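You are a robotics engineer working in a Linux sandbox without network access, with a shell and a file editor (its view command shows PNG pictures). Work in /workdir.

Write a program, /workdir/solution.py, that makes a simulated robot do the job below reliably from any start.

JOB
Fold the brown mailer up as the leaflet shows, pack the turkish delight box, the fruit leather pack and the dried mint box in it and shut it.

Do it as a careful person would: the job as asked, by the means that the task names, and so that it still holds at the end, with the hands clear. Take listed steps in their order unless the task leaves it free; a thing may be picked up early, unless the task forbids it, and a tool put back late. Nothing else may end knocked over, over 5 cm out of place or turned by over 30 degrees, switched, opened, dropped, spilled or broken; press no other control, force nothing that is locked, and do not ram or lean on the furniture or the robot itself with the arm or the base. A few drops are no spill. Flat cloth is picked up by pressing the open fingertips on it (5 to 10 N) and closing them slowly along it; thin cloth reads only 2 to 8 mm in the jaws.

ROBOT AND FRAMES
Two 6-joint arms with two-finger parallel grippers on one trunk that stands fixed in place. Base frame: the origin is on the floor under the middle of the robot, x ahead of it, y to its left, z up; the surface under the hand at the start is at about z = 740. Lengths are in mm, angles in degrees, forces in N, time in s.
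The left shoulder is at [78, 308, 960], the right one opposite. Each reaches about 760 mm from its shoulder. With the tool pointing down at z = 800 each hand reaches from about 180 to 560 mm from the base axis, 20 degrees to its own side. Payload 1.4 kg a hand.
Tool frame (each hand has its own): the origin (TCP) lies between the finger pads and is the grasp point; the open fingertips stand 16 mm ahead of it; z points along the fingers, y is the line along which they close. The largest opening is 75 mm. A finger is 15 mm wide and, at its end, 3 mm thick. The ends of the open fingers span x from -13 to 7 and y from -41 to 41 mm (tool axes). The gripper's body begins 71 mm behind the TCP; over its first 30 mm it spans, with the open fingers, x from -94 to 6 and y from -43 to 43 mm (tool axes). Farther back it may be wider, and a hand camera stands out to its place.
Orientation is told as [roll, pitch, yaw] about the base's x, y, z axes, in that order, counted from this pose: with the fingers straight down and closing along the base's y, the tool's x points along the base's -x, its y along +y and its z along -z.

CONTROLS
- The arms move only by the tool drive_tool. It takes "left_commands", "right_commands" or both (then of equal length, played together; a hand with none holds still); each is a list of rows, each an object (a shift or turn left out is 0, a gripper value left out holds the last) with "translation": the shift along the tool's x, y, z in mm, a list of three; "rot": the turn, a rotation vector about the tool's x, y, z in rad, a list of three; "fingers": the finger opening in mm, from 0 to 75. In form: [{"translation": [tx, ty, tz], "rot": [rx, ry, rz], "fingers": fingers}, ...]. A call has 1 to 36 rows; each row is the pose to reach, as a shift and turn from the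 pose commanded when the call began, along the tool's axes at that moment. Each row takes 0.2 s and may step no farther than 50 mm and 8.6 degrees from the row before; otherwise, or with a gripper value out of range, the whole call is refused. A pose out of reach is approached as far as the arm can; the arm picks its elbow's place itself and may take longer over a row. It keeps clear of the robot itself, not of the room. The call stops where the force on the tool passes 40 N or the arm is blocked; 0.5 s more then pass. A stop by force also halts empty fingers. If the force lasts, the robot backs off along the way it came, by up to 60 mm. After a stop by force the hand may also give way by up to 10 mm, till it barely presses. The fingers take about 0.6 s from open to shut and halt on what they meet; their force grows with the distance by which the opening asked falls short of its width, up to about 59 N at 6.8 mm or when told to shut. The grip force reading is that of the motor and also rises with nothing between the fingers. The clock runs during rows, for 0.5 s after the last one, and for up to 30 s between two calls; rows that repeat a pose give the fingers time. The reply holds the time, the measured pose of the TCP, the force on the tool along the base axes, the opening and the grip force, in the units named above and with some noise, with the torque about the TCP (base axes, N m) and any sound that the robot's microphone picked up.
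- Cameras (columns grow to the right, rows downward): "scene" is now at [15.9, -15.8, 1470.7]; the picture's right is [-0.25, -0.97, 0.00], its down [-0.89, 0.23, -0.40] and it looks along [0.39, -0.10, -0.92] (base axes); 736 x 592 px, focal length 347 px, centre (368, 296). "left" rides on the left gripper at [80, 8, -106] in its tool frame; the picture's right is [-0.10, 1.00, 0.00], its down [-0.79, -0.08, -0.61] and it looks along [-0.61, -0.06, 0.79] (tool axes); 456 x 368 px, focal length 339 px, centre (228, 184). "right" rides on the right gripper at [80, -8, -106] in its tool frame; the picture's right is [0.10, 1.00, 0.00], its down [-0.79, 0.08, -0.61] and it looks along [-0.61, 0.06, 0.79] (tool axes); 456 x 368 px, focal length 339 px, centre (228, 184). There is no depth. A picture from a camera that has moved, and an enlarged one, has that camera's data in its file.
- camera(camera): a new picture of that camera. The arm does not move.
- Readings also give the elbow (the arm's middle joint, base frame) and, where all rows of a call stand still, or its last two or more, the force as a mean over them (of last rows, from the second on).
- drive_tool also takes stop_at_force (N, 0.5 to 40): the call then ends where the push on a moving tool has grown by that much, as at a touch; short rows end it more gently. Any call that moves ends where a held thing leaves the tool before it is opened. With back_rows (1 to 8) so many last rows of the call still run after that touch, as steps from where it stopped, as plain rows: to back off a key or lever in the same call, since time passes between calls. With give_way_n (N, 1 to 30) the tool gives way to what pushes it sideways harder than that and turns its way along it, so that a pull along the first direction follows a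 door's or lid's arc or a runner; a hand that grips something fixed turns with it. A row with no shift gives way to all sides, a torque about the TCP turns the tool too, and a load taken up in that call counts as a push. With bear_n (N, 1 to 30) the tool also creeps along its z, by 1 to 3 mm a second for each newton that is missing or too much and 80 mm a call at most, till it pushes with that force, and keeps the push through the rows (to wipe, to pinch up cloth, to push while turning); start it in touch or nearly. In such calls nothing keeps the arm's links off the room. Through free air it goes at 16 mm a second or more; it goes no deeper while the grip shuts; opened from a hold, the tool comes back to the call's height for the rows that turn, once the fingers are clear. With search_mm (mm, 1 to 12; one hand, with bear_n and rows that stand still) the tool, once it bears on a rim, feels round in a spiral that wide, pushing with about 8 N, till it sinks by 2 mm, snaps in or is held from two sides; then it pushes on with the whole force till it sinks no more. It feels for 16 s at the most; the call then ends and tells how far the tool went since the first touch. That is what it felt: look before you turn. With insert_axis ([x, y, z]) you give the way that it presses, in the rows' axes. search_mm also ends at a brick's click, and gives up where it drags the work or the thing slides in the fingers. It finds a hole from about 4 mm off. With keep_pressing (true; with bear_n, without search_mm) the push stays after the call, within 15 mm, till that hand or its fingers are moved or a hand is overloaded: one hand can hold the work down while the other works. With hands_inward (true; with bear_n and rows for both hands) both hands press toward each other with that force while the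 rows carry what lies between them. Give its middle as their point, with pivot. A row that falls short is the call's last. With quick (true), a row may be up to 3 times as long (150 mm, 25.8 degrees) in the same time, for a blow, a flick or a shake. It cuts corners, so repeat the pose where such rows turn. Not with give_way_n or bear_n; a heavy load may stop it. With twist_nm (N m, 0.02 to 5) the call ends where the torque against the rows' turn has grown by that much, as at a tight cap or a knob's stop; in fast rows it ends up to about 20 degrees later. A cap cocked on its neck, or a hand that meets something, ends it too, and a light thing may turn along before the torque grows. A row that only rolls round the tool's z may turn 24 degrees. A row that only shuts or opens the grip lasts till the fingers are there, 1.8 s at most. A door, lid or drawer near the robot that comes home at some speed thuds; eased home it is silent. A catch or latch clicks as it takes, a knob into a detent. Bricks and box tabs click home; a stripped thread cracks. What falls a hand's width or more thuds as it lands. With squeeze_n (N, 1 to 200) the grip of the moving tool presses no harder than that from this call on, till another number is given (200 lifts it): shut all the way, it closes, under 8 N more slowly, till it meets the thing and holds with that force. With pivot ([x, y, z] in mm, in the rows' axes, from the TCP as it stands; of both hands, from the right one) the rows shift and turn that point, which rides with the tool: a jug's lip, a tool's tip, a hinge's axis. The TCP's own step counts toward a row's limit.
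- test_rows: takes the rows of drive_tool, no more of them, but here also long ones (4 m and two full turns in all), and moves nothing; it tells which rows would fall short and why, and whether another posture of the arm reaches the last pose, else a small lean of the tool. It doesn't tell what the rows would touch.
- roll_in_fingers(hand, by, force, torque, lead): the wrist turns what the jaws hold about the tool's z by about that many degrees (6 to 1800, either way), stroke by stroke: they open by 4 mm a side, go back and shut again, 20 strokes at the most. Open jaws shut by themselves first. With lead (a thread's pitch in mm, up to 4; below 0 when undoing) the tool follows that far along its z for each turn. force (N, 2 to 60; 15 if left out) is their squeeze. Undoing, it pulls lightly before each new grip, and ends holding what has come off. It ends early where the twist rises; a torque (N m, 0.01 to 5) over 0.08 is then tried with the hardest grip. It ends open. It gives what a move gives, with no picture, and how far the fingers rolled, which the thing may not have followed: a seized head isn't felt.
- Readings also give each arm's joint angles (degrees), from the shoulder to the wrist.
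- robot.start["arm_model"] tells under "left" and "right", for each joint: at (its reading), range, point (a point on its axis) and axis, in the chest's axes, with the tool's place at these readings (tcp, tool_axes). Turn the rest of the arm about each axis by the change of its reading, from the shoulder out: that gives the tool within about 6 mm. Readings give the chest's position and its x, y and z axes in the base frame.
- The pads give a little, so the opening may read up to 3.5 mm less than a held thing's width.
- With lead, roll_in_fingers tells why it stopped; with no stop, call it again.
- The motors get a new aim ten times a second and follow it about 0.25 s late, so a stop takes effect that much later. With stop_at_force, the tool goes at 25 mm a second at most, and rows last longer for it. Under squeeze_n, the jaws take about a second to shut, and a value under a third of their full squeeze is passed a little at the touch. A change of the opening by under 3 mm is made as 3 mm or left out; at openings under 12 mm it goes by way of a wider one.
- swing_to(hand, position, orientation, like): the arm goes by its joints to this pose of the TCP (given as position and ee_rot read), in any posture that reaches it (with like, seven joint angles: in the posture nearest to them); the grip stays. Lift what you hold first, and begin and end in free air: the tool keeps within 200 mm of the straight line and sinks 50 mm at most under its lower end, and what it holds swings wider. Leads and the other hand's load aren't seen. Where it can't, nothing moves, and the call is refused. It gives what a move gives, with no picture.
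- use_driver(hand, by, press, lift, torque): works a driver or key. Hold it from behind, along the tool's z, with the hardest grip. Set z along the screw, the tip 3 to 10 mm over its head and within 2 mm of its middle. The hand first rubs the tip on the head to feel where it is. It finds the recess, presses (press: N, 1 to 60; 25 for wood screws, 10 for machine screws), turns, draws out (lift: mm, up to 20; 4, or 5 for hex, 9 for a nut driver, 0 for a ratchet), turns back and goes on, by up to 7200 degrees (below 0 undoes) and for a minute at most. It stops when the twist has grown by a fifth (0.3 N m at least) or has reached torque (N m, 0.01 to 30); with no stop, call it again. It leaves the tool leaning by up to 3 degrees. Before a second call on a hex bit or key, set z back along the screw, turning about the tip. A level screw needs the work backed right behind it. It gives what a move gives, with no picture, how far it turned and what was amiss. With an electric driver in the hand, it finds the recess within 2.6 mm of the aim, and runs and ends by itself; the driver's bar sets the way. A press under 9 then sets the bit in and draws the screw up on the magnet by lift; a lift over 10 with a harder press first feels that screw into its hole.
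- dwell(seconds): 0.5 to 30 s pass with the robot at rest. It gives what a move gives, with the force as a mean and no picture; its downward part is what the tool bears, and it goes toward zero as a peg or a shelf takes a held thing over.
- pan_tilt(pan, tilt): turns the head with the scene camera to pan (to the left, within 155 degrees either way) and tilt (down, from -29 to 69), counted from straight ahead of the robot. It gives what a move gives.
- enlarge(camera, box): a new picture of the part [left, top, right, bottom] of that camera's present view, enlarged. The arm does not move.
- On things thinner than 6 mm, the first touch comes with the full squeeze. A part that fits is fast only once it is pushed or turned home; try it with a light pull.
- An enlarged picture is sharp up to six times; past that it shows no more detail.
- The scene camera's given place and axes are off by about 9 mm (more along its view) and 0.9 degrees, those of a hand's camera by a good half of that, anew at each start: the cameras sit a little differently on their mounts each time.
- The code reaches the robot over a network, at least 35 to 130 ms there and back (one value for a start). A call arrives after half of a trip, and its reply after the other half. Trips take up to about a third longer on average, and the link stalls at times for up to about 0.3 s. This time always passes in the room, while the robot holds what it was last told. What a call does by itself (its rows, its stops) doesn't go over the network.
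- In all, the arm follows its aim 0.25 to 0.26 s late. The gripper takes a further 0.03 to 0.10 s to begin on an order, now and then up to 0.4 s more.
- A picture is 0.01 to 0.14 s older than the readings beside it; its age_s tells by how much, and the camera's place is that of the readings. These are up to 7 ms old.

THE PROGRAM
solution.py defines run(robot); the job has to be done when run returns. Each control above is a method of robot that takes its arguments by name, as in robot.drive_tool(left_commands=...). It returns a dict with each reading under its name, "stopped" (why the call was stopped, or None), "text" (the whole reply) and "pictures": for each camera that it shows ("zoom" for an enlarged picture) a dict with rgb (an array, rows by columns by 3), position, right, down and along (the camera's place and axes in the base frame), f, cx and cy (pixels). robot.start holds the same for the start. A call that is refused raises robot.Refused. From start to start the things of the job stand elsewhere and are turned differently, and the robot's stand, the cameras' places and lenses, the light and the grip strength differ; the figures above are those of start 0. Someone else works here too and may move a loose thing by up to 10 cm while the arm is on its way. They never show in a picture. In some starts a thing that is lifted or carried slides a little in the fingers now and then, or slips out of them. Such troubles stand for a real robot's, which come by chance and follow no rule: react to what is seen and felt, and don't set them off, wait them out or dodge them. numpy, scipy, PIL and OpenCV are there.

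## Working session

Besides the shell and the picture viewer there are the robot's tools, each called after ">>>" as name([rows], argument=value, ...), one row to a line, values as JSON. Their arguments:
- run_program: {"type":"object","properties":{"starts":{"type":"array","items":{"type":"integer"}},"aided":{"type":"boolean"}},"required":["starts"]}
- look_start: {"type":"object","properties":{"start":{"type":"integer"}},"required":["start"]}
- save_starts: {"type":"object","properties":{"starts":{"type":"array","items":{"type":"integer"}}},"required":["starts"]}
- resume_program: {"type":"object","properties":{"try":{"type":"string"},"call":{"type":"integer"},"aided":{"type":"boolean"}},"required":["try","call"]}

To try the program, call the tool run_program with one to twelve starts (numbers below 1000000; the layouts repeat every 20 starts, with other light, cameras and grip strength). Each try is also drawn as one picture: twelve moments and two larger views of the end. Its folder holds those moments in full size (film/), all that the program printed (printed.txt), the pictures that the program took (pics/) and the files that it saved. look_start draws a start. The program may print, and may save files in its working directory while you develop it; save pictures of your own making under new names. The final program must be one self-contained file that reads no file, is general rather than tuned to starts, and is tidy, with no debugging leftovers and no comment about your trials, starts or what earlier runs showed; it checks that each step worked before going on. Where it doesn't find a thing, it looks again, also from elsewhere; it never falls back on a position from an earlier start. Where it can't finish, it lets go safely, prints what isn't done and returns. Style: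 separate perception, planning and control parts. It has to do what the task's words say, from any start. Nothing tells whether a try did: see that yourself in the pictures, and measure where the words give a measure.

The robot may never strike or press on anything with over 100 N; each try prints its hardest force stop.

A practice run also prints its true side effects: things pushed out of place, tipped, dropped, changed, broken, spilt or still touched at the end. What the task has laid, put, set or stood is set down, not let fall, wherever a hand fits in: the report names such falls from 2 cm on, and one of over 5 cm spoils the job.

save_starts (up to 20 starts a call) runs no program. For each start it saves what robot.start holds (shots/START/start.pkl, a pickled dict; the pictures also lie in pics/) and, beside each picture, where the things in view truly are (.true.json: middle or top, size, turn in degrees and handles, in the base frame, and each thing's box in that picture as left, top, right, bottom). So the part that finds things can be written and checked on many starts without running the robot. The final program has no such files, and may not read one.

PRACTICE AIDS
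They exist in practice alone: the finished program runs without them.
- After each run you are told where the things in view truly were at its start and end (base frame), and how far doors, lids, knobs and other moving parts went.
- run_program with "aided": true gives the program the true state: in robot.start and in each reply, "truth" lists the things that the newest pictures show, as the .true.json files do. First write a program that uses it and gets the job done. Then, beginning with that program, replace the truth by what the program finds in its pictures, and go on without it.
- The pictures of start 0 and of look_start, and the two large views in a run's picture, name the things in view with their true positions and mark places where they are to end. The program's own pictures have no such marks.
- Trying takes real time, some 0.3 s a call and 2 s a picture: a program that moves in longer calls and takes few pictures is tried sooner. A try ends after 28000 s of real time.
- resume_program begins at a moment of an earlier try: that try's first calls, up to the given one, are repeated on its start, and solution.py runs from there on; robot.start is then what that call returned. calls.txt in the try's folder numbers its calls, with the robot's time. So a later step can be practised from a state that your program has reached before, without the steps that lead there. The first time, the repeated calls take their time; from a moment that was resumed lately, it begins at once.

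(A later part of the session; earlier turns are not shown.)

```bash
cd /workdir; cat src/f_job.py
```

```text
# =================================================================== the job

class Job:
    """The steps of the job. Each can start from whatever a failed try of it has left."""

    def __init__(self, robot):
        self.arms = Arms(robot)
        self.eyes = Eyes(robot, self.arms)
        self.box = self.table = self.places = self.anchor = None
        self.items, self.packed = {}, []

    def steps(self):
        return [('find the things', self.survey),
                ('put the things aside', self.clear_table),
                ('slide the blank within reach', self.slide_blank),
                ('match the hands to the camera', self.calibrate),
                ('fold the front wall', self.fold_front_wall),
                ('fold the left front ear', self.fold_front_ear, 'left'),
                ('fold the left back ear', self.fold_back_ear, 'left'),
                ('fold the right front ear', self.fold_front_ear, 'right'),
                ('fold the right back ear', self.fold_back_ear, 'right'),
                ('crease the right side', self.crease_side, 'right'),
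                ('raise the back wall and lock the right side', self.lock_side, 'right'),
                ('crease the left side', self.crease_side, 'left'),
                ('lock the left side', self.lock_side, 'left'),
                *[('pack the ' + item.name, self.pack, item) for item in ITEMS],
                ('fold the left wing', self.fold_wing, 'left'),
                ('fold the right wing', self.fold_wing, 'right'),
                ('fold the tuck flap', self.fold_flap, 'right'),
                ('shut the lid', self.shut_lid, 'right')]

    def attempt(self, name, step, *arguments):
        """Try a step up to four times; tell whether it got done."""
        for again in range(4):
            try:
                if again:
                    self.take_stock()
                step(*arguments)
                return True
            except Failure as failure:
                print('Could not %s: %s.' % (name, failure))
                self.clear_hands()
        return False

    # ------------------------------------------------------------ basic moves

    def look(self, *panels, span=24):
        self.box = self.eyes.mailer(self.box, {name: span for name in panels})
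        return self.box

    def take_stock(self):
        """After a failure: see anew how all that is bent stands."""
        if self.box is not None and any(self.box.angles.values()):
            self.look(*[name for name in self.box.angles if 'top' not in name], span=48)

    def expect(self, name, low, high=180):
        if not low <= self.box.angle(name) <= high:
            raise Failure('the %s stands at %.0f degrees' % (name, self.box.angle(name)))

    def travel(self, hand, *ways, **options):
        """Through free air."""
        self.arms.move({hand: self.arms.swing(hand, *ways)}, rest=1, **options)
        self.arms.settle(hand)

    def approach(self, hand, ways):
        """Go through ways(mailer) to just short of the mailer, and follow it if it has been moved meanwhile."""
        for _ in range(3):
            before = self.box
            self.travel(hand, *ways(before), squeeze_n=200)
            if self.anchor or self.look().distance(before) < 8:
                return
            self.withdraw(hand)
        raise Failure('the mailer does not keep its place')

    def withdraw(self, *hands):
        """Up and out to the side of the mailer, in front of its lid."""
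        paths = {}
        for hand in hands:
            goal = self.arms.goal[hand]
            u, v, z = self.box.local(goal.tip)
            above = self.box.way((u, v, max(z, 125)), goal.rot)
            aside = self.box.way((SIDE[hand] * max(SIDE[hand] * u, 150), min(v, -20), max(z, 135)), goal.rot)
            paths[hand] = [above, aside] + self.arms.swing(hand, stand_by(self.box, hand), start=aside)
        self.arms.move(paths)

    def park(self, *hands):
        self.arms.move({hand: self.arms.swing(hand, parked(self.arms.linkage[hand])) for hand in hands})

    def release(self, hand, gap=26, off=None):
        tip, rot = self.arms.pose(hand)
        away = tip + (-55 * rot[:, 2] if off is None else off)
        self.arms.move({hand: [Way(tip, rot, 0), Way(tip, rot, gap), Way(tip, rot, gap), Way(away, rot, gap)]}, step=15, squeeze_n=200)

    def clear_hands(self):
        """Let go of whatever is held, where it is, and take both hands up and away."""
        self.anchor = None
        for hand in HANDS:
            for _ in range(3):
                try:
                    tip, rot = self.arms.pose(hand)
                    gap = min(75, self.arms.width(hand) + 22)
                    if tip[2] < TABLE + 260:
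                        self.arms.move({hand: [Way(tip, rot, gap)]}, rest=2)
                        self.arms.move({hand: [Way(tip - 30 * rot[:, 2] + 30 * UP, rot, gap)]}, step=15)
                        self.withdraw(hand)
                    self.park(hand)
                    break
                except Failure as failure:
                    print('The %s hand is held up: %s.' % (hand, failure))

    def check_pinch(self, hand):
        if not .8 < self.arms.width(hand) < 5:
            raise Failure('the %s hand has missed the card' % hand)

    def pinch(self, grasp, bend=None, down=3, gap=34, from_edge=False):
        """Take a standing panel between the fingers, along the tool or square to the panel's edge."""
        def ways(box):
            way = grasp.way(box.bent(bend or {}), gap)
            out = grasp.outward(box) if from_edge else -way.rot[:, 2]
            return [way._replace(tip=way.tip + distance * out) for distance in (75, 45)]
        self.approach(grasp.hand, ways)
        self.box = self.box.bent(bend or {})
        self.arms.move({grasp.hand: [grasp.way(self.box, gap), grasp.way(self.box), grasp.way(self.box, down=down)]}, step=15, rest=1)
        self.check_pinch(grasp.hand)

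    def carry(self, grasp, bend, down, pose=None, count=6):
        """Bend a held panel about its crease, pressing that on the table."""
        goal = self.box.bent(bend).put(self.box.pose if pose is None else pose)
        self.arms.move({grasp.hand: [grasp.way(state, down=down) for state in self.box.towards(goal, count)]}, step=20)
        self.box = goal

    def steady(self, down=8, against=np.zeros(3)):
        """The way of the hand that holds the mailer, while it bears a push."""
        return self.arms.goal[self.anchor]._replace(force=-down * UP - against)

    def hold(self, hand, place):
        """Hold the mailer down by its front wall, at about this place."""
        grasp = grasp_for(hand, 'anchor')
        if self.anchor != hand:
            self.unhold()
            self.pinch(grasp, down=8, from_edge=True)
            self.anchor = hand
            self.look()
        for _ in range(3):
            if self.box.distance(place) < 25:
                break
            goal = self.box.put(place.pose)
            self.arms.move({hand: [grasp.way(state.put(state.pose, 8), down=-1) for state in self.box.towards(goal, 5)]
                            + [grasp.way(goal, down=8)]}, step=15, rest=1)
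            self.check_pinch(hand)
            self.box = goal
            self.look()

    def unhold(self):
        hand, self.anchor = self.anchor, None
        if hand:
            self.release(hand, off=60 * UP)
            self.withdraw(hand)
            self.look('front wall', span=9)

    def scoop_in_air(self, grasp, bend, height):
        """With the mailer lifted by its front wall, pinch a panel that lay flat; then set the mailer down again."""
        hand, rest, lifted = grasp.hand, self.steady(), self.box.put(self.box.pose, height)
        near, enter, close, grasp = scoop_ways(grasp, lifted, lifted.bent(bend), 22, 64, 14)
        self.arms.move({self.anchor: [rest._replace(tip=rest.tip + 58 * UP, force=UP)]}, step=20)
        try:
            self.travel(hand, *near, squeeze_n=200)
            self.arms.move({hand: enter}, step=7)
            self.arms.move({hand: close}, step=8, rest=2)
            self.check_pinch(hand)
            self.box = self.box.bent(bend)
            self.arms.move({self.anchor: [rest], hand: [grasp.way(self.box, down=3)]}, step=20)
        except Failure:
            self.release(hand)
            self.arms.move({self.anchor: [rest]}, step=15)
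            raise
        return grasp

    # ------------------------------------------------------------ the things

    def others(self, item):
        return [block(other, self.items[other.name]) for other in ITEMS if other.name in self.items and other is not item]

    def take(self, item):
        """Grip an item that lies on the table. Gives the hand, the item's pose and the tool's lean."""
        for again in range(6):
            if again:
                self.park(*HANDS)
                self.items[item.name] = self.eyes.item(item)
            hand = 'left' if self.items[item.name][1] > -100 else 'right'
            for _ in range(4):
                plan = item_grasp(self.arms.linkage[hand], self.table, self.items[item.name])
                if plan is None:
                    self.pull_nearer(hand, item)
                    break
                pose, lean = plan
                self.travel(hand, item_way(pose, lean, 60))
                seen = find_item(self.eyes.from_hand(hand), item)
                if seen is None:
                    break
                seen[2] = pose[2] + wrapped(seen[2] - pose[2], 180)
                self.items[item.name] = seen
                if np.abs(seen - pose).max() < 12:
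                    if self.grip(hand, item, seen, lean):
                        return hand, seen, lean
                    break
        raise Failure('the %s cannot be taken' % item.name)

    def grip(self, hand, item, pose, lean):
        width = item.size[1]
        gap = np.clip(width + 2 * (finger_room(item, pose, self.others(item)) - 9), width + 12, 75)
        self.arms.move({hand: [item_way(pose, lean, 40, gap), item_way(pose, lean, 1, gap), item_way(pose, lean, 1, gap, 4)]}, step=12, rest=1)
        height = self.arms.pose(hand)[0][2] - TABLE + 4
        self.arms.move({hand: [item_way(pose, lean, height, gap), item_way(pose, lean, height, 0)]}, rest=5, squeeze_n=12)
        if -6 < self.arms.width(hand) - width < 4:
            return True
        self.arms.move({hand: [item_way(pose, lean, height, 75), item_way(pose, lean, 80, 75)]}, step=20)
        return False

    def pull_nearer(self, hand, item):
        """Draw an item that is out of the jaws' reach toward the shoulder, with a fingertip on it."""
        linkage, top = self.arms.linkage[hand], vec(*self.items[item.name][:2], TABLE + item.size[2])
        pull = unit((vec(380, -150 * SIDE[hand], 0) - top) * (1, 1, 0))
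        self.travel(hand, pressing(linkage, top + 50 * UP))
        self.arms.move({hand: [pressing(linkage, top), pressing(linkage, top, 4)]}, step=10, rest=1)
        self.arms.move({hand: [pressing(linkage, top + d * pull, 4, 1.5 * pull) for d in (40, 80, 120)]
                        + [pressing(linkage, top + 120 * pull + 70 * UP)]}, step=15)

    def set_down(self, hand, item, way):
        """Lower a held item until it bears on what is below it, and let go."""
        self.arms.move({hand: [way._replace(tip=way.tip + 15 * UP)]}, step=15)
        if self.arms.width(hand) < item.size[1] - 10:
            raise Failure('the %s has slipped out of the fingers' % item.name)
        self.arms.move({hand: [way, way._replace(force=-3 * UP)]}, step=6, rest=1)
        gap = self.arms.width(hand) + 9
        way = way._replace(tip=vec(*way.tip[:2], self.arms.pose(hand)[0][2]), grip=gap)
        self.arms.move({hand: [way]}, rest=2)
        self.arms.move({hand: [way._replace(tip=way.tip - 40 * way.rot[:, 2])]}, step=15)

    def survey(self):
        self.park(*HANDS)
        self.box = self.eyes.level_head(self.eyes.blank())
        self.items = {item.name: self.eyes.item(item) for item in ITEMS}
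        view = self.eyes.head
        self.table = Table(view, footprint(self.box) + [view.at_height(view.project(corners), TABLE) for corners in self.others(None)])
        self.places = work_places(self.table)

    def clear_table(self):
        """Move the items that lie where the blank will be folded."""
        busy, moved = busy_area(self.table, self.box, self.places), []
        for _ in range(2 * len(ITEMS) + 1):
            self.items = {item.name: self.eyes.item(item) for item in ITEMS}
            in_the_way = [item for item in ITEMS if sample(busy, cells(block(item, self.items[item.name]))).min() < (0 if item.name in moved else 15) + 1]
            if not in_the_way:
                return
            item = min(in_the_way, key=lambda i: self.items[i.name][0] - 10 * min(25, finger_room(i, self.items[i.name], self.others(i))))
            hand, pose, lean = self.take(item)
            place = resting_place(self.arms.linkage[hand], self.table, busy, self.others(item), item, lean)
            self.arms.move({hand: [item_way(pose, lean, 55, 0)]}, step=20)
            self.travel(hand, item_way(place, lean, 55, 0))
            self.set_down(hand, item, item_way(place, lean, 4, 0))
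            self.arms.move({hand: [item_way(place, lean, 90, None)]})
            self.park(hand)
            moved.append(item.name)
        raise Failure('some things are still in the way')

    def pack(self, item):
        if self.box.distance(self.places.lid) > 45:
            self.hold('right', self.places.lid)
        self.unhold()
        hand, pose, lean = self.take(item)
        self.arms.move({hand: [item_way(pose, lean, 55, 0)]}, step=20)
        floor = CARD + sum(other.size[2] for other in self.packed)

        def way(box, u, v, z, grip=0):
            rot = item_way((0, 0, box.yaw + 90 - 90 * SIDE[hand]), lean).rot
            return box.way((u * SIDE[hand], v, z), turn(box.axes[:, 0], 12) @ rot, grip)
        self.travel(hand, way(self.box, 240, -20, 100))
        box = self.look()
        self.travel(hand, way(box, 130, -20, 100), way(box, 0, -12, 100))
        self.set_down(hand, item, way(box, 0, 6, floor + 9))
        self.packed.append(item)
        del self.items[item.name]
        self.arms.move({hand: [way(box, 0, -15, 115, None), way(box, 240, -20, 120, 75)]}, step=25)

    # ------------------------------------------------------------ the blank

    def slide_blank(self):
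        goal, linkage = self.places.front, self.arms.linkage
        for _ in range(6):
            self.box = self.eyes.blank()
            if self.box.distance(goal) < 25:
                return
            spots, route = drag_points(linkage, self.table, self.box, goal), drag_route(self.table, self.box, goal)
            if len(spots) == 1:
                route = [self.box.put((*state.pose[:2], self.box.yaw)) for state in route[:len(route) // 2 + 1]]

            def ways(box, height, down=0.):
                return {hand: pressing(linkage[hand], box.at(*spot) + height * UP, down) for hand, spot in spots.items()}
            self.arms.move({hand: self.arms.swing(hand, way) for hand, way in ways(self.box, 50).items()})
            if self.box.distance(self.look()) < 20:
                self.arms.move({hand: [way, way._replace(force=-8 * UP)] for hand, way in ways(self.box, 0).items()}, step=12, rest=1)
                self.arms.move({hand: [pressing(linkage[hand], b.at(*spot), 8, 3 * unit(b.at(*spot) - a.at(*spot)))
                                       for a, b in zip([self.box] + route, route)] for hand, spot in spots.items()}, step=12, rest=2)
                self.arms.move({hand: [way, way._replace(tip=way.tip + 70 * UP)] for hand, way in ways(route[-1], 0).items()}, step=15)
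            self.park(*spots)
        raise Failure('the blank does not follow the fingers')

    def calibrate(self):
        """Learn the arms' errors from how their cameras see the flat blank."""
        self.slide_blank()
        self.box = self.eyes.level_head(self.box)
        for hand in HANDS:
            self.eyes.sightings[hand].clear()
            for way in sighting_ways(self.arms.linkage[hand], self.table, self.box):
                self.travel(hand, way)
                self.arms.recalibrate(hand, self.eyes.sight_blank(hand, self.box))
            self.park(hand)
            if len(self.eyes.sightings[hand]) < 5:
                raise Failure('the %s camera does not see the blank well' % hand)
        if self.box.distance(self.look()) > 3:
            raise Failure('the blank was moved meanwhile')

    def lever_front_wall(self, hand):
        """Lift the front wall's edge off the table: one finger pins the base, the other presses on the edge, and the hand rocks."""
        u, inward_ = SIDE[hand] * 25, vec(0, 1, 0)
        self.approach(hand, lambda box: [lever_way(box, hand, (u, -128, z), 1, -8, 75) for z in (70, 25)])
        box = self.box

        def outer_finger():
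            tip, rot = self.arms.pose(hand)
            return min((box.local(tip + d * self.arms.width(hand) / 2 * rot[:, 1]) for d in (-1, 1)), key=lambda p: p[1])
        self.arms.move({hand: [lever_way(box, hand, (u, -128, 2), 1, -8, 75, force) for force in (0 * UP, -2 * UP)]}, step=6)
        self.arms.move({hand: [lever_way(box, hand, (u, -115.5, outer_finger()[2]), 1, -8, 75, 3 * inward_ - 2 * UP)]}, step=6)
        edge = outer_finger()
        pivot = edge + 75 * inward_ + CARD * UP
        self.arms.move({hand: [lever_way(box, hand, edge, 1, -2, 75, -4 * UP), lever_way(box, hand, pivot, -1, -2, 75, -28 * UP, True)]}, step=12)
        self.arms.move({hand: [lever_way(box, hand, pivot, -1, -2, 55, -28 * UP, True)]}, rest=4, squeeze_n=14)
        self.arms.move({hand: [lever_way(box, hand, pivot, -1, rock, 55, -28 * UP) for rock in range(-2, 31, 4)]}, step=10)
        self.arms.wait(3)
        self.arms.move({hand: [lever_way(box, hand, pivot + z * UP, -1, rock, 75) for z, rock in ((0, 30), (40, 30), (100, 0))]}, step=20, squeeze_n=200)
        self.box = box.bent({'front wall': 14})
        self.withdraw(hand)

    def fold_front_wall(self):
        hand = 'right'
        if self.box.angle('front wall') < 10:
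            if self.box.distance(self.places.front) > 45:
                self.slide_blank()
            self.lever_front_wall(hand)
            self.look('front wall', span=15)
            self.expect('front wall', 10)
        grasp = grasp_for(hand, 'front wall')

        def ways(box):
            return scoop_ways(grasp, box, box.bent({'front wall': max(62, box.angle('front wall'))}), 14, 46, 8)
        self.approach(hand, lambda box: ways(box)[0])
        _, enter, close, grasp = ways(self.box)
        self.arms.move({hand: enter}, step=7)
        self.arms.move({hand: close}, step=8, rest=2)
        self.check_pinch(hand)
        self.box = self.box.bent({'front wall': max(62, self.box.angle('front wall'))})
        self.carry(grasp, {'front wall': 90}, 6, count=3)
        self.carry(grasp, {'front wall': 128}, 12, self.places.front.pose - (10, 0, 0))
        self.arms.move({hand: [self.arms.goal[hand]]}, rest=3, squeeze_n=12)
        rot = self.arms.goal[hand].rot

        def pivoting(*stages):
            self.arms.move({hand: [grasp.way(self.box.bent({'front wall': a}), down=down)._replace(rot=rot) for a, down in stages]}, step=8)
        pivoting((138, 16), (148, 18), (158, 20), (168, 22), (175, 25))
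        self.arms.wait(6)
        pivoting((145, 12), (128, 8))
        self.carry(grasp, {'front wall': 92}, 2, count=4)
        self.release(hand, 30)
        self.withdraw(hand)
        self.box = self.box.bent({'front wall': 86, 'left front ear': -10, 'right front ear': -10})
        self.look('front wall', 'left front ear', 'right front ear')
        self.expect('front wall', 78, 100)

    def fold_front_ear(self, hand):
        grasp = grasp_for(hand, 'front ear')
        self.hold(OTHER[hand], self.places.sides)
        self.pinch(grasp, {grasp.panel: max(8, self.box.angle(grasp.panel))})
        self.carry(grasp, {grasp.panel: 143}, 1, count=10)
        self.arms.wait(6)
        self.carry(grasp, {grasp.panel: 85}, 1, count=4)
        self.release(hand)
        self.withdraw(hand)
        self.look(grasp.panel)
        self.expect(grasp.panel, 68, 102)

    def fold_back_ear(self, hand):
        grasp = grasp_for(hand, 'back ear')
        self.hold(OTHER[hand], self.places.sides)
        grasp = self.scoop_in_air(grasp, {grasp.panel: max(55, self.box.angle(grasp.panel))}, 34)
        self.carry(grasp, {grasp.panel: 122}, 4)
        self.arms.wait(6)
        self.carry(grasp, {grasp.panel: 72}, 2, count=4)
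        self.release(hand)
        self.withdraw(hand)
        self.look(grasp.panel)
        self.expect(grasp.panel, 58, 102)

    def crease_side(self, hand):
        """Bend the outer and the inner wall so that they stay half up."""
        grasp, outer, inner = grasp_for(hand, 'side'), hand + ' outer wall', hand + ' inner wall'
        self.hold(OTHER[hand], self.places.sides)
        if self.box.angle(outer) + self.box.angle(inner) < 30:
            grasp = self.scoop_in_air(grasp, side_bent(self.box, hand, 5, 44).angles, 50)
        else:
            self.pinch(grasp, down=0, from_edge=True)

        def lead(*stages):
            stages = np.concatenate([np.linspace(a, b, 7)[1:] for a, b in zip(stages, stages[1:])])
            self.arms.move({hand: [grasp.way(side_bent(self.box, hand, a, b))._replace(force=push * inward(self.box, hand, a)) for a, b, push in stages],
                            self.anchor: [self.steady(8, push * inward(self.box, hand, a)) for a, _, push in stages]}, step=20)
        lead((self.box.angle(outer), self.box.angle(inner), .8), (90, 8, 2.4))
        self.arms.wait(5)
        lead((90, 8, 2.4), (45, 72, 0))
        self.arms.wait(3)
        lead((45, 72, 0), (48, 42, 0))
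        self.release(hand)
        self.withdraw(hand)
        self.box = side_bent(self.box, hand, 40, 48)
        self.look(outer, inner)
        self.expect(outer, 25)
        self.expect(inner, 32)

    def raise_back_wall(self, hand):
        """Stand the back wall up by its ear, and keep hold of that. The other hand pins the base meanwhile."""
        other, ear = OTHER[hand], hand + ' back ear'
        self.unhold()

        def pin(box, height, down=0.):
            rot = upright(box, other, 12, 12)
            return Way(box.at(25 * SIDE[other], 0, CARD) - height * rot[:, 2], rot, 0, -down * UP)
        self.approach(other, lambda box: [pin(box, 130), pin(box, 20)])
        self.arms.move({other: [pin(self.box, 0), pin(self.box, 0, 6)]}, step=10)
        self.anchor = other
        if self.box.angle('back wall') < 22:
            grasp, rest = grasp_for(hand, 'low back wall'), self.box.angle(ear)
            self.pinch(grasp)
            self.carry(grasp, {ear: 90}, 3, count=1)
            self.carry(grasp, {'back wall': 68}, 4)
            self.arms.wait(5)
            self.carry(grasp, {'back wall': 35, ear: rest}, 2, count=4)
            self.release(hand, 30)
        grasp = grasp_for(hand, 'high back wall')
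        self.pinch(grasp, {ear: max(80, self.box.angle(ear))})
        self.arms.move({other: [pin(self.box, 0), pin(self.box, 130)]})
        self.withdraw(other)
        self.anchor = hand
        self.carry(grasp, {ear: 90}, 3, count=1)
        self.carry(grasp, {'back wall': 86}, 6)
        self.look('lid', span=12)

    def lock_side(self, hand):
        """Roll a creased side over the ears and press its tabs into the base."""
        other, outer = OTHER[hand], hand + ' outer wall'
        first = self.box.angle(other + ' wall top') < 70
        if first:
            self.raise_back_wall(other)
        else:
            self.hold(other, self.places.sides)
        near, rise, squeeze = roll_ways(self.box, hand)
        self.travel(hand, *near, squeeze_n=200)
        self.arms.move({hand: rise}, step=12)
        self.arms.move({hand: squeeze}, step=8, rest=8)
        self.box = self.box.bent({**side_angles(hand, 90, 90, 90), hand + ' front ear': 90, hand + ' back ear': 90})
        if not 6 < self.arms.width(hand) < 13:
            raise Failure('the %s side has not rolled over' % hand)
        tip, rot = self.arms.pose(hand)
        self.arms.move({hand: [Way(tip, rot, 13), Way(tip - 7 * UP, rot, 13, -8 * UP, PALM)]}, step=5, rest=2)
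        clicks = self.arms.sounds.count('click')
        for press, grip in ((14, 13), (14, 0), (23, 0), (28, 0), (32, 0)):
            self.arms.move({hand: [Way(self.arms.pose(hand)[0], rot, grip, -press * UP, PALM)]}, step=10, rest=5, squeeze_n=3)
            clicks += self.arms.sounds.count('click')
            if clicks >= 2 and press > 14:
                break
        self.release(hand, 24, 55 * UP)
        self.arms.move({hand: [self.box.way((SIDE[hand] * 100, 0, 115), upright(self.box, hand, 15, 25))]})
        self.withdraw(hand)
        if first:
            self.anchor = None
            self.release(other, 24, 70 * UP)
            self.withdraw(other)
        self.box = self.box.bent({'front wall': 89, 'back wall': 88 if first else 90, other + ' back ear': 75 if first else 90})
        self.look(outer, 'lid')
        if clicks < 2:
            raise Failure('the tabs of the %s side have not clicked home' % hand)
        self.expect(outer, 80)
        self.box = self.box.bent({outer: 90})

    # ------------------------------------------------------------ the lid

    def fold_wing(self, hand):
        """Bend a wing by its tip, then squeeze it flat on the lid, so that it stays a little past square."""
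        grasp = grasp_for(hand, 'wing')
        wing = grasp.panel
        self.hold(OTHER[hand], self.places.lid)
        self.arms.move({self.anchor: [self.steady(12)]})
        self.look('lid', wing)
        if self.box.angle(wing) < 55:
            self.pinch(grasp, down=0, gap=50)
            self.carry(grasp, {wing: 15, 'lid': 4}, 2, count=1)
            self.carry(grasp, {wing: 120}, 2, count=7)
            self.arms.wait(4)
            self.carry(grasp, {wing: 70, 'lid': 3}, 0, count=2)
            self.release(hand, 30)
            box = self.look('lid', wing, span=12)
            self.arms.move({hand: [grasp.way(box.bent({wing: 35}), 40, back=65)]})
        box = self.box
        self.travel(hand, wing_way(box, hand, 75, 42, 14, 200), wing_way(box, hand, 40, 42, 14), squeeze_n=200)
        sweep = [wing_way(box, hand, out, front, rear, push=push) for out, front, rear, push in ((12, 40, 8, 0), (-10, 38, 4, 2.5), (-28, 28, 2, 3))]
        for way in sweep:
            self.arms.move({hand: [way], self.anchor: [self.steady(12, way.force)]}, step=12)
        self.arms.move({hand: [wing_way(box, hand, -28, 3, -3)], self.anchor: [self.steady(12)]}, step=8, rest=3)
        self.arms.wait(3)
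        self.arms.move({hand: [wing_way(box, hand, *place) for place in ((-26, 20, 4), (-10, 40, 10), (30, 40, 20), (80, 40, 20, 200))]}, step=15)
        self.withdraw(hand)
        self.box = box.bent({wing: 100})
        self.look('lid', wing)
        self.expect(wing, 88)

    def fold_flap(self, hand):
        grasp = grasp_for(hand, 'flap')
        self.hold(OTHER[hand], self.places.lid)
        self.arms.move({self.anchor: [self.steady(12)]})
        box = self.look('lid', 'tuck flap')
        way = grasp.way(box, 50)
        self.travel(hand, way._replace(tip=way.tip + 55 * grasp.outward(box) - 20 * way.rot[:, 2]), squeeze_n=200)
        self.arms.move({hand: [way, grasp.way(box)]}, step=15, rest=2)
        self.check_pinch(hand)
        self.carry(grasp, {'tuck flap': 60, 'lid': -16}, 2, count=4)
        self.carry(grasp, {'tuck flap': 118, 'lid': -30}, 4, count=4)
        self.arms.wait(5)
        self.carry(grasp, {'tuck flap': 70, 'lid': -5}, 2, count=5)
        self.carry(grasp, {'tuck flap': 64, 'lid': 14}, 2, count=2)
        self.arms.wait(3)
        self.carry(grasp, {'lid': 2}, 1, count=1)
        self.release(hand, 30)
        self.withdraw(hand)
        self.look('lid', 'tuck flap')
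        self.expect('tuck flap', 45)

    def shut_lid(self, hand):
        """Bend the flap under between the fingers, lead it down behind the front wall, and press the lid home."""
        self.unhold()
        self.look('lid', 'tuck flap', span=12)
        lid, flap = self.box.angle('lid'), self.box.angle('tuck flap')
        self.approach(hand, lambda box: [corner_way(box, hand, lid, flap, 28, lift)._replace(force=0 * UP) for lift in (70, 35)])
        box = self.box
        self.arms.move({hand: [corner_way(box, hand, lid, flap, 28)]}, step=12)
        self.arms.move({hand: [corner_way(box, hand, *stage) for stage in ((lid + 3, flap + 17, 26), (lid + 6, 92, 24), (lid + 6, 92, 4))]}, step=8)
        self.arms.move({hand: [corner_way(box, hand, *stage, squeezed=True) for stage in ((lid + 10, 104), (22, 116))]}, step=8)
        for angle in (34, 46, 54, 60, 66):
            self.arms.move({hand: [corner_way(box, hand, angle, 116, squeezed=True)]}, step=8)
        self.arms.move({hand: [lid_way(box, hand, 67, 26, 56, 4), lid_way(box, hand, 70, 5, 66, 4)]}, step=8)
        self.arms.move({hand: [lid_way(box, hand, angle, 0, 66, press) for angle, press in ((80, 6), (90, 8), (90, 14))]}, step=6, rest=2)
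        self.arms.wait(4)
        self.arms.move({hand: [lid_way(box, hand, 90, 0, 66, press, lift) for press, lift in ((3, 0), (0, 10), (0, 25), (0, 80))]}, step=6)
        self.box = box.bent({'lid': 90, 'tuck flap': 90})
        self.withdraw(hand)
        self.arms.wait(5)
        self.look('lid')
        self.expect('lid', 84)


def run(robot):
    job = Job(robot)
    steps = job.steps()
    for number, step in enumerate(steps):
        if not job.attempt(*step):
            print('Not done: %s.' % '; '.join(name for name, *_ in steps[number:]))
            return
    job.park(*HANDS)
    print('The mailer is folded, packed and shut.')
```

```bash
cd /workdir; cat dev/load.py dev/dry.py dev/t_survey.py tmp/scan1.py; cat mk.sh z.sh dev/mont.py; cat dev/d_aid.py
```

```text
import glob,pickle,json,sys,time
for _f in sorted(glob.glob('/workdir/src/*.py')): exec(compile(open(_f).read(),_f,'exec'))
np.set_printoptions(precision=1, suppress=True, linewidth=200)
def tile(ims,cols,size=None,name='/workdir/tmp/a.png'):
    size=size or ims[0].shape[1::-1]
    ims=[cv2.resize(np.ascontiguousarray(i).astype(np.uint8),size,interpolation=cv2.INTER_AREA) for i in ims]; ims+=[ims[0]*0]*(-len(ims)%cols)
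    cv2.imwrite(name,np.vstack([np.hstack(ims[i:i+cols]) for i in range(0,len(ims),cols)])[:,:,::-1])
def draw(view,box):
    im=view.rgb.astype(np.uint8).copy(); im[view.clear==0]//=2; o=Outline(view,box)
    for p,t,g in zip(o.pixels(view,box),o.on_table,o.groove): cv2.circle(im,(int(p[0]*8),int(p[1]*8)),10,(0,0,255) if g else (255,0,0) if t else (0,255,0),-1,cv2.LINE_AA,3)
    return im
def shot(k):
    return pickle.load(open(f'/workdir/shots/{k}/start.pkl','rb')),{t['name']:t for t in json.load(open(f'/workdir/shots/{k}/pics/000_scene.true.json'))['things']}
"""dry run of the job with an ideal world: reach, arm-arm gap, trunk, table and card clearance"""
exec(open('/workdir/dev/load.py').read())
from scipy.spatial import cKDTree
import warnings; warnings.simplefilter('ignore')
_s=open('/workdir/dev/shape.py').read().split('\n',1)[1]
_s=_s.replace("q=inverse(hand,tip,rot)","q=NOM[hand].inverse(tip,rot)").replace("shoulder(hand)","NOM[hand].shoulder"); NOM={h:Linkage(h) for h in HANDS}; exec(_s)
def _fill(p,d=6):
    o=p.outline; lo,hi=o.min(0),o.max(0); G=np.stack(np.meshgrid(np.arange(lo[0],hi[0],d),np.arange(lo[1],hi[1],d),[0.]),-1).reshape(-1,3); G=list(G[inside(o,G)>0])
    for a,b in zip(o,np.roll(o,-1,0)): G+=list(np.linspace(a,b,int(np.linalg.norm(b-a)/4)+2))
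    return np.array(G)
FILL={n:_fill(p) for n,p in PANELS.items()}
class Rob:
    def __init__(s,st): s.start=dict(st)
    def drive_tool(s,**k): return dict(s.start,stopped=None,text='')
    dwell=drive_tool
class Any(float):
    __lt__=__gt__=__le__=__ge__=lambda s,o: True
class FakeArms(Arms):
    job=None; report=None; fine=3; cards=True
    def joints(s,h): return s.linkage[h].solve(s.goal[h]) if hasattr(s,'goal') else s.motors(h)
    def width(s,h):
        f=sys._getframe(1); n=f.f_code.co_name
        if n in('grip','set_down'): return f.f_locals['item'].size[1]-1
        return 9. if n=='lock_side' else max(2,s.goal[h].grip) if hasattr(s,'goal') else 75
    def move(s,paths,step=35,rest=0,**o):
        aims={h:s._aims(h,s._steps(h,p,step)) for h,p in paths.items()}; n=max(len(a) for a in aims.values()); R={}
        def note(k,v,*w):
            if v<R.get(k,(1e9,))[0]: R[k]=(round(v),*w)
        st=[]; f=sys._getframe(1)
        while f and f.f_code.co_name not in('attempt','dry','<module>'): st.append(f'{f.f_code.co_name}:{f.f_lineno}'); f=f.f_back
        free=st[0].split(':')[0] in('travel','withdraw','park'); box=s.job.box
        if free and box is not None and s.cards and not any('scoop_in' in x for x in st): card={k:box.on(k,FILL[k]) for k in PANELS}
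        else: card={}
        for i in sorted(set(list(range(0,n,s.fine))+[n-1])):
            cur={h:(aims[h][min(i,len(aims[h])-1)] if h in aims else (*s.command[h],s.goal[h])) for h in HANDS}
            P={h:parts(h,c[0],c[1],c[2].grip) for h,c in cur.items()}; g=gap(P['left'],P['right'])
            if len(g)>1: note('ARMS',g[0]-(20 if 'fore' in g or 'j4' in g else 0),*g[1:],f'{i}/{n}')
            for h in aims:
                for k,Q in P[h].items():
                    if k!='fore': note('PLATE',np.hypot(np.maximum(Q[:,0]-150,0),np.maximum(abs(Q[:,2]-885)-15,0)).min(),h,k,f'{i}/{n}')
                w=cur[h][2]; q=s.linkage[h].solve(w); tip,rot,_=s.linkage[h].forward(q); note('LEAN',-np.linalg.norm(spin_of(rot.T@w.rot)),h,f'{i}/{n}')
                m=np.minimum(q-JOINT_RANGE[:,0],JOINT_RANGE[:,1]-q); note('JOINT',m.min(),h,int(m.argmin()+1))
                for k,Q in parts(h,tip,rot,w.grip).items():
                    if k!='fing': note('TABLE',Q[:,2].min()-740,h,k,f'{i}/{n}')
                    if card and k not in('fore','j4'):
                        t=cKDTree(Q)
                        for c,X in card.items(): note('CARD',min(99,t.query(X,distance_upper_bound=30)[0].min()-1.5),h,k,c,f'{i}/{n}')
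        s.report.append((st,R))
        super().move(paths,step,rest,**o); s.sounds='click click'
LIMIT=dict(ARMS=22,PLATE=22,TABLE=12,LEAN=-1.5,CARD=5)
class FakeEyes:
    def __init__(s,job): s.job=job; s.sightings={h:[] for h in HANDS}
    def mailer(s,box,panels): return box
    def blank(s): return s.job.box
    def level_head(s,b): return b
    def sight_blank(s,h,b): s.sightings[h].append(0); return np.zeros(9)
    def item(s,it): return s.job.items[it.name]
    def from_hand(s,h): return s.job
class Open:
    inside=free=lambda s,p: 99.
ST7=shot(7)[0]
def make(pose,places,angles=None,fine=3):
    job=Job.__new__(Job); job.arms=FakeArms(Rob(ST7)); job.arms.job=job; job.arms.report=[]; job.arms.fine=fine; job.eyes=FakeEyes(job); job.anchor=None; job.packed=[]
    job.box=Mailer(*pose,angles); job.table=Open(); job.places=Places(*[Mailer(*p) for p in places]); job.items={it.name:vec(x,400,90) for it,x in zip(ITEMS,(320,410,500))}
    for h in HANDS: job.arms.goal[h]=parked(NOM[h])._replace(force=np.zeros(3),point=np.zeros(3)); job.arms.command[h]=job.arms.goal[h][:2]
    return job
def find_item(job,it,floor=0): return job.items[it.name].copy()
def show(job):
    for st,R in job.arms.report:
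        bad=[f'{k} {" ".join(map(str,v))}' for k,v in R.items() if k in LIMIT and v[0]<LIMIT[k]]
        if bad: print('   ','<'.join(st),'|',' | '.join(bad))
    job.arms.report.clear()
def dry(job,first,last,verbose=True):
    for name,step,*a in job.steps()[first:last+1]:
        if verbose: print(name)
        try: step(*a)
        except Failure as e:
            if not verbose: raise
            print('   FAIL',e)
        if verbose: show(job)
if __name__=='__main__':
    P=eval(sys.argv[1]); dry(make(P[0],P),int(sys.argv[2]),int(sys.argv[3]))
exec(open('/workdir/dev/load.py').read())
ims=[]
for k in sys.argv[1:]:
    st,T=shot(k); t=time.time(); v=View(st['pictures']['scene']); box=find_blank(v); m=T['brown mailer']; e=box.pose-(*m['centre'][:2],m['yaw'])
    known=[box.on(n,p.outline) for n,p in PANELS.items()]; out=[]
    for it in ITEMS:
        p=find_item(v,it); tt=T.get(it.name)
        if p is not None: known.append(v.at_height(v.project(block(it,p)),TABLE))
        out.append('-' if p is None else '?' if tt is None else str(vec(*(p[:2]-tt['centre'][:2]-e[:2]),wrapped(p[2]-tt['yaw'],180)).round()))
    tb=Table(v,known); print(k,e,round(agreement(v,box),2),*out,round(time.time()-t,1))
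    im=v.from_above(v.rgb); im[tb._inside<=6]*=vec(.4,.4,.9); im[tb._free<0]*=vec(1,.5,.5); ims.append(im[::-1,::-1])
tile(ims,5)
exec(open('/workdir/dev/dry.py').read().split("if __name__")[0])
def ev(h,P,slant,stage):
    box=Mailer(*P,{'front wall':15}); g=grasp_for(h,'front wall')._replace(slant=SIDE[h]*slant); L=NOM[h]
    if stage=='a':
        n,e,c,_=scoop_ways(g,box,box.bent({'front wall':62}),14,46,8); W=n+e+c+[g.way(box.bent({'front wall':90}))]
        W+=[lever_way(box,h,(SIDE[h]*25,-128,z),1,-8,75) for z in (0,70)]+[lever_way(box,h,(SIDE[h]*25,-42,3),-1,r,75,-28*UP) for r in (-2,30)]
    else:
        w=g.way(box.bent({'front wall':128})); W=[w,g.way(box.bent({'front wall':90})),g.way(box.bent({'front wall':165}))._replace(rot=w.rot)]
    m=min(L.margin(w.tip,w.rot) for w in W)
    if m<-10: return '.'
    pl=min(np.hypot(np.maximum(Q[:,0]-150,0),np.maximum(abs(Q[:,2]-885)-15,0)).min() for w in W for k,Q in parts(h,w.tip,w.rot,w.grip).items() if k!='fore')
    return f'{m:.0f}/{min(pl,99):.0f}'
X=(320,345,370,395,420); Y=(-120,-60,0,60,120)
for stage in 'ab':
 for yaw in (-105,-90,-75,-60,-45):
    print(stage,'yaw',yaw)
    for x in X:
        print('  ',x,*[' '.join(f'{ev(h,(x,y,yaw),sl,stage):>6}' for y in Y)+'  |' for h,sl in (('right',20),('right',35),('left',20),('left',35))])
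#!/bin/bash
# mk.sh file [try number, call] : builds solution.py, with the arm state of that moment
cd /workdir; cat dev/c_control.py dev/b_model.py dev/d_aid.py dev/f_fold.py "$1" > solution.py
if [ -n "$2" ]; then python3 - "$2" "$3" >> solution.py <<'P'
import sys,glob,pickle,base64
d=glob.glob(f'/workdir/runs/{sys.argv[1]}_*')[0]
t=float([l.split()[1] for l in open(d+'/calls.txt') if l.split()[0]==sys.argv[2]][0])
L=pickle.load(open(d+'/states.pkl','rb')); j=max((k for k in L if k[0]<=t+.06),key=lambda k:k[0])
print('STATES=',base64.b64encode(pickle.dumps({j:L[j]})))
P
fi
python3 -m py_compile solution.py
#!/bin/bash
# z.sh [run number] [cols] [scale] [sed selection]
d=$(ls -d runs/${1:-}* | tail -1)
python3 dev/mont.py tmp/a.png ${2:-3} ${3:-0.6} $(ls $d/pics/*zoom.png | sed -n "${4:-p}")
import sys,glob
from PIL import Image, ImageDraw
# usage: mont.py out cols scale files...
out,cols,sc=sys.argv[1],int(sys.argv[2]),float(sys.argv[3]); fs=sys.argv[4:]
w,h=int(736*sc),int(592*sc)
W=Image.new('RGB',(w*cols,h*((len(fs)+cols-1)//cols)))
for i,f in enumerate(fs):
    im=Image.open(f).convert('RGB').resize((w,h),Image.LANCZOS); ImageDraw.Draw(im).text((3,3),f.split('/')[-1],fill=(255,255,0))
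    W.paste(im,((i%cols)*w,(i//cols)*h))
W.save(out)
import pickle
np.set_printoptions(precision=1, suppress=True, linewidth=200)
class Frame(Mailer):
    def __init__(s,x,y,yaw,angles=None):
        super().__init__((x,y,740),yaw,angles); s.R=s.axes; s.o=s.origin; s.P=s.at; s.inv=s.local
SHORT={'front wall':'F','back wall':'B','lid':'lid','tuck flap':'tuck'}
class Aid:
    def __init__(s,robot,arms):
        s.robot=robot; s.arms=arms; s.T={}; s.cam=None; s.note(robot.start)
    show=staticmethod(lambda n: True)
    def note(s,r):
        s.new={t['name']:t for t in r.get('truth',[])}; s.T.update(s.new)
        if 'scene' in r.get('pictures',{}): s.cam=r['pictures']['scene']
    def frame(s):
        if 'brown mailer' not in s.T: s.note(s.robot.camera(camera='scene'))
        t=s.T['brown mailer']; return Frame(t['centre'][0],t['centre'][1],t['yaw'],{n[13:]:t['now'] for n,t in s.T.items() if 'now' in t})
    def look(s,tag='',P=(0,20,50),half=120,hands=HANDS):
        if s.cam is None: s.note(s.robot.camera(camera='scene'))
        c=s.cam; M=s.frame(); d=M.P(*P)-c['position']; z=d@c['along']; x=c['cx']+c['f']*(d@c['right'])/z; y=c['cy']+c['f']*(d@c['down'])/z
        x=np.clip(x,half,736-half); y=np.clip(y,half*.8,592-half*.8)
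        s.note(s.robot.enlarge(camera='scene',box=[int(x-half),int(y-half*.8),int(x+half),int(y+half*.8)])); M=s.frame()
        A={SHORT.get(n[13:],"".join(w[0] for w in n[13:].split())):round(t["now"]) for n,t in sorted(s.new.items()) if "now" in t and abs(t["now"])>0.6 and s.show(n)}
        m=s.T['brown mailer']
        print(f"[{tag}]",' '.join(f'{k}={v}' for k,v in A.items()),'|',m['centre'],m['yaw'],m['tilt'],'|',*[f"{h[0]}:{M.inv(s.arms.tip(h))} e{M.R.T@(s.arms.tip(h)-s.arms.goal[h].tip)} w{s.arms.width(h)} F{M.R.T@s.arms.push(h)}" for h in hands])
        return M
    def side(s,h): s.robot.enlarge(camera=h,box=[100,100,380,324])
import base64
class DevArms(Arms):
    """keeps its state by time so that a resumed try knows the commanded pose"""
    def __init__(s,robot):
        super().__init__(robot); s.log={}
        t=robot.start['time_s']
        if t>0:
            k=(tuple(robot.start['left_position']),tuple(robot.start['right_position']))
            L=pickle.loads(base64.b64decode(STATES)); j=min(L,key=lambda j:abs(j[0]-t)+np.abs(np.array(j[1:])-k).sum())
            s.aim,g,s.drift,s.extra=L[j]; s.goal={h:Way(*w) for h,w in g.items()}; print('state',j[0],t,np.abs(np.array(j[1:])-k).max().round(2))
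    extra=None
    def after(s,ends):
        r=s.reading
        s.log[(round(r['time_s'],1),tuple(r['left_position']),tuple(r['right_position']))]=(dict(s.aim),{h:tuple(w) for h,w in s.goal.items()},dict(s.drift),s.extra)
        pickle.dump(s.log,open('states.pkl','wb'))
        super().after(ends)
```

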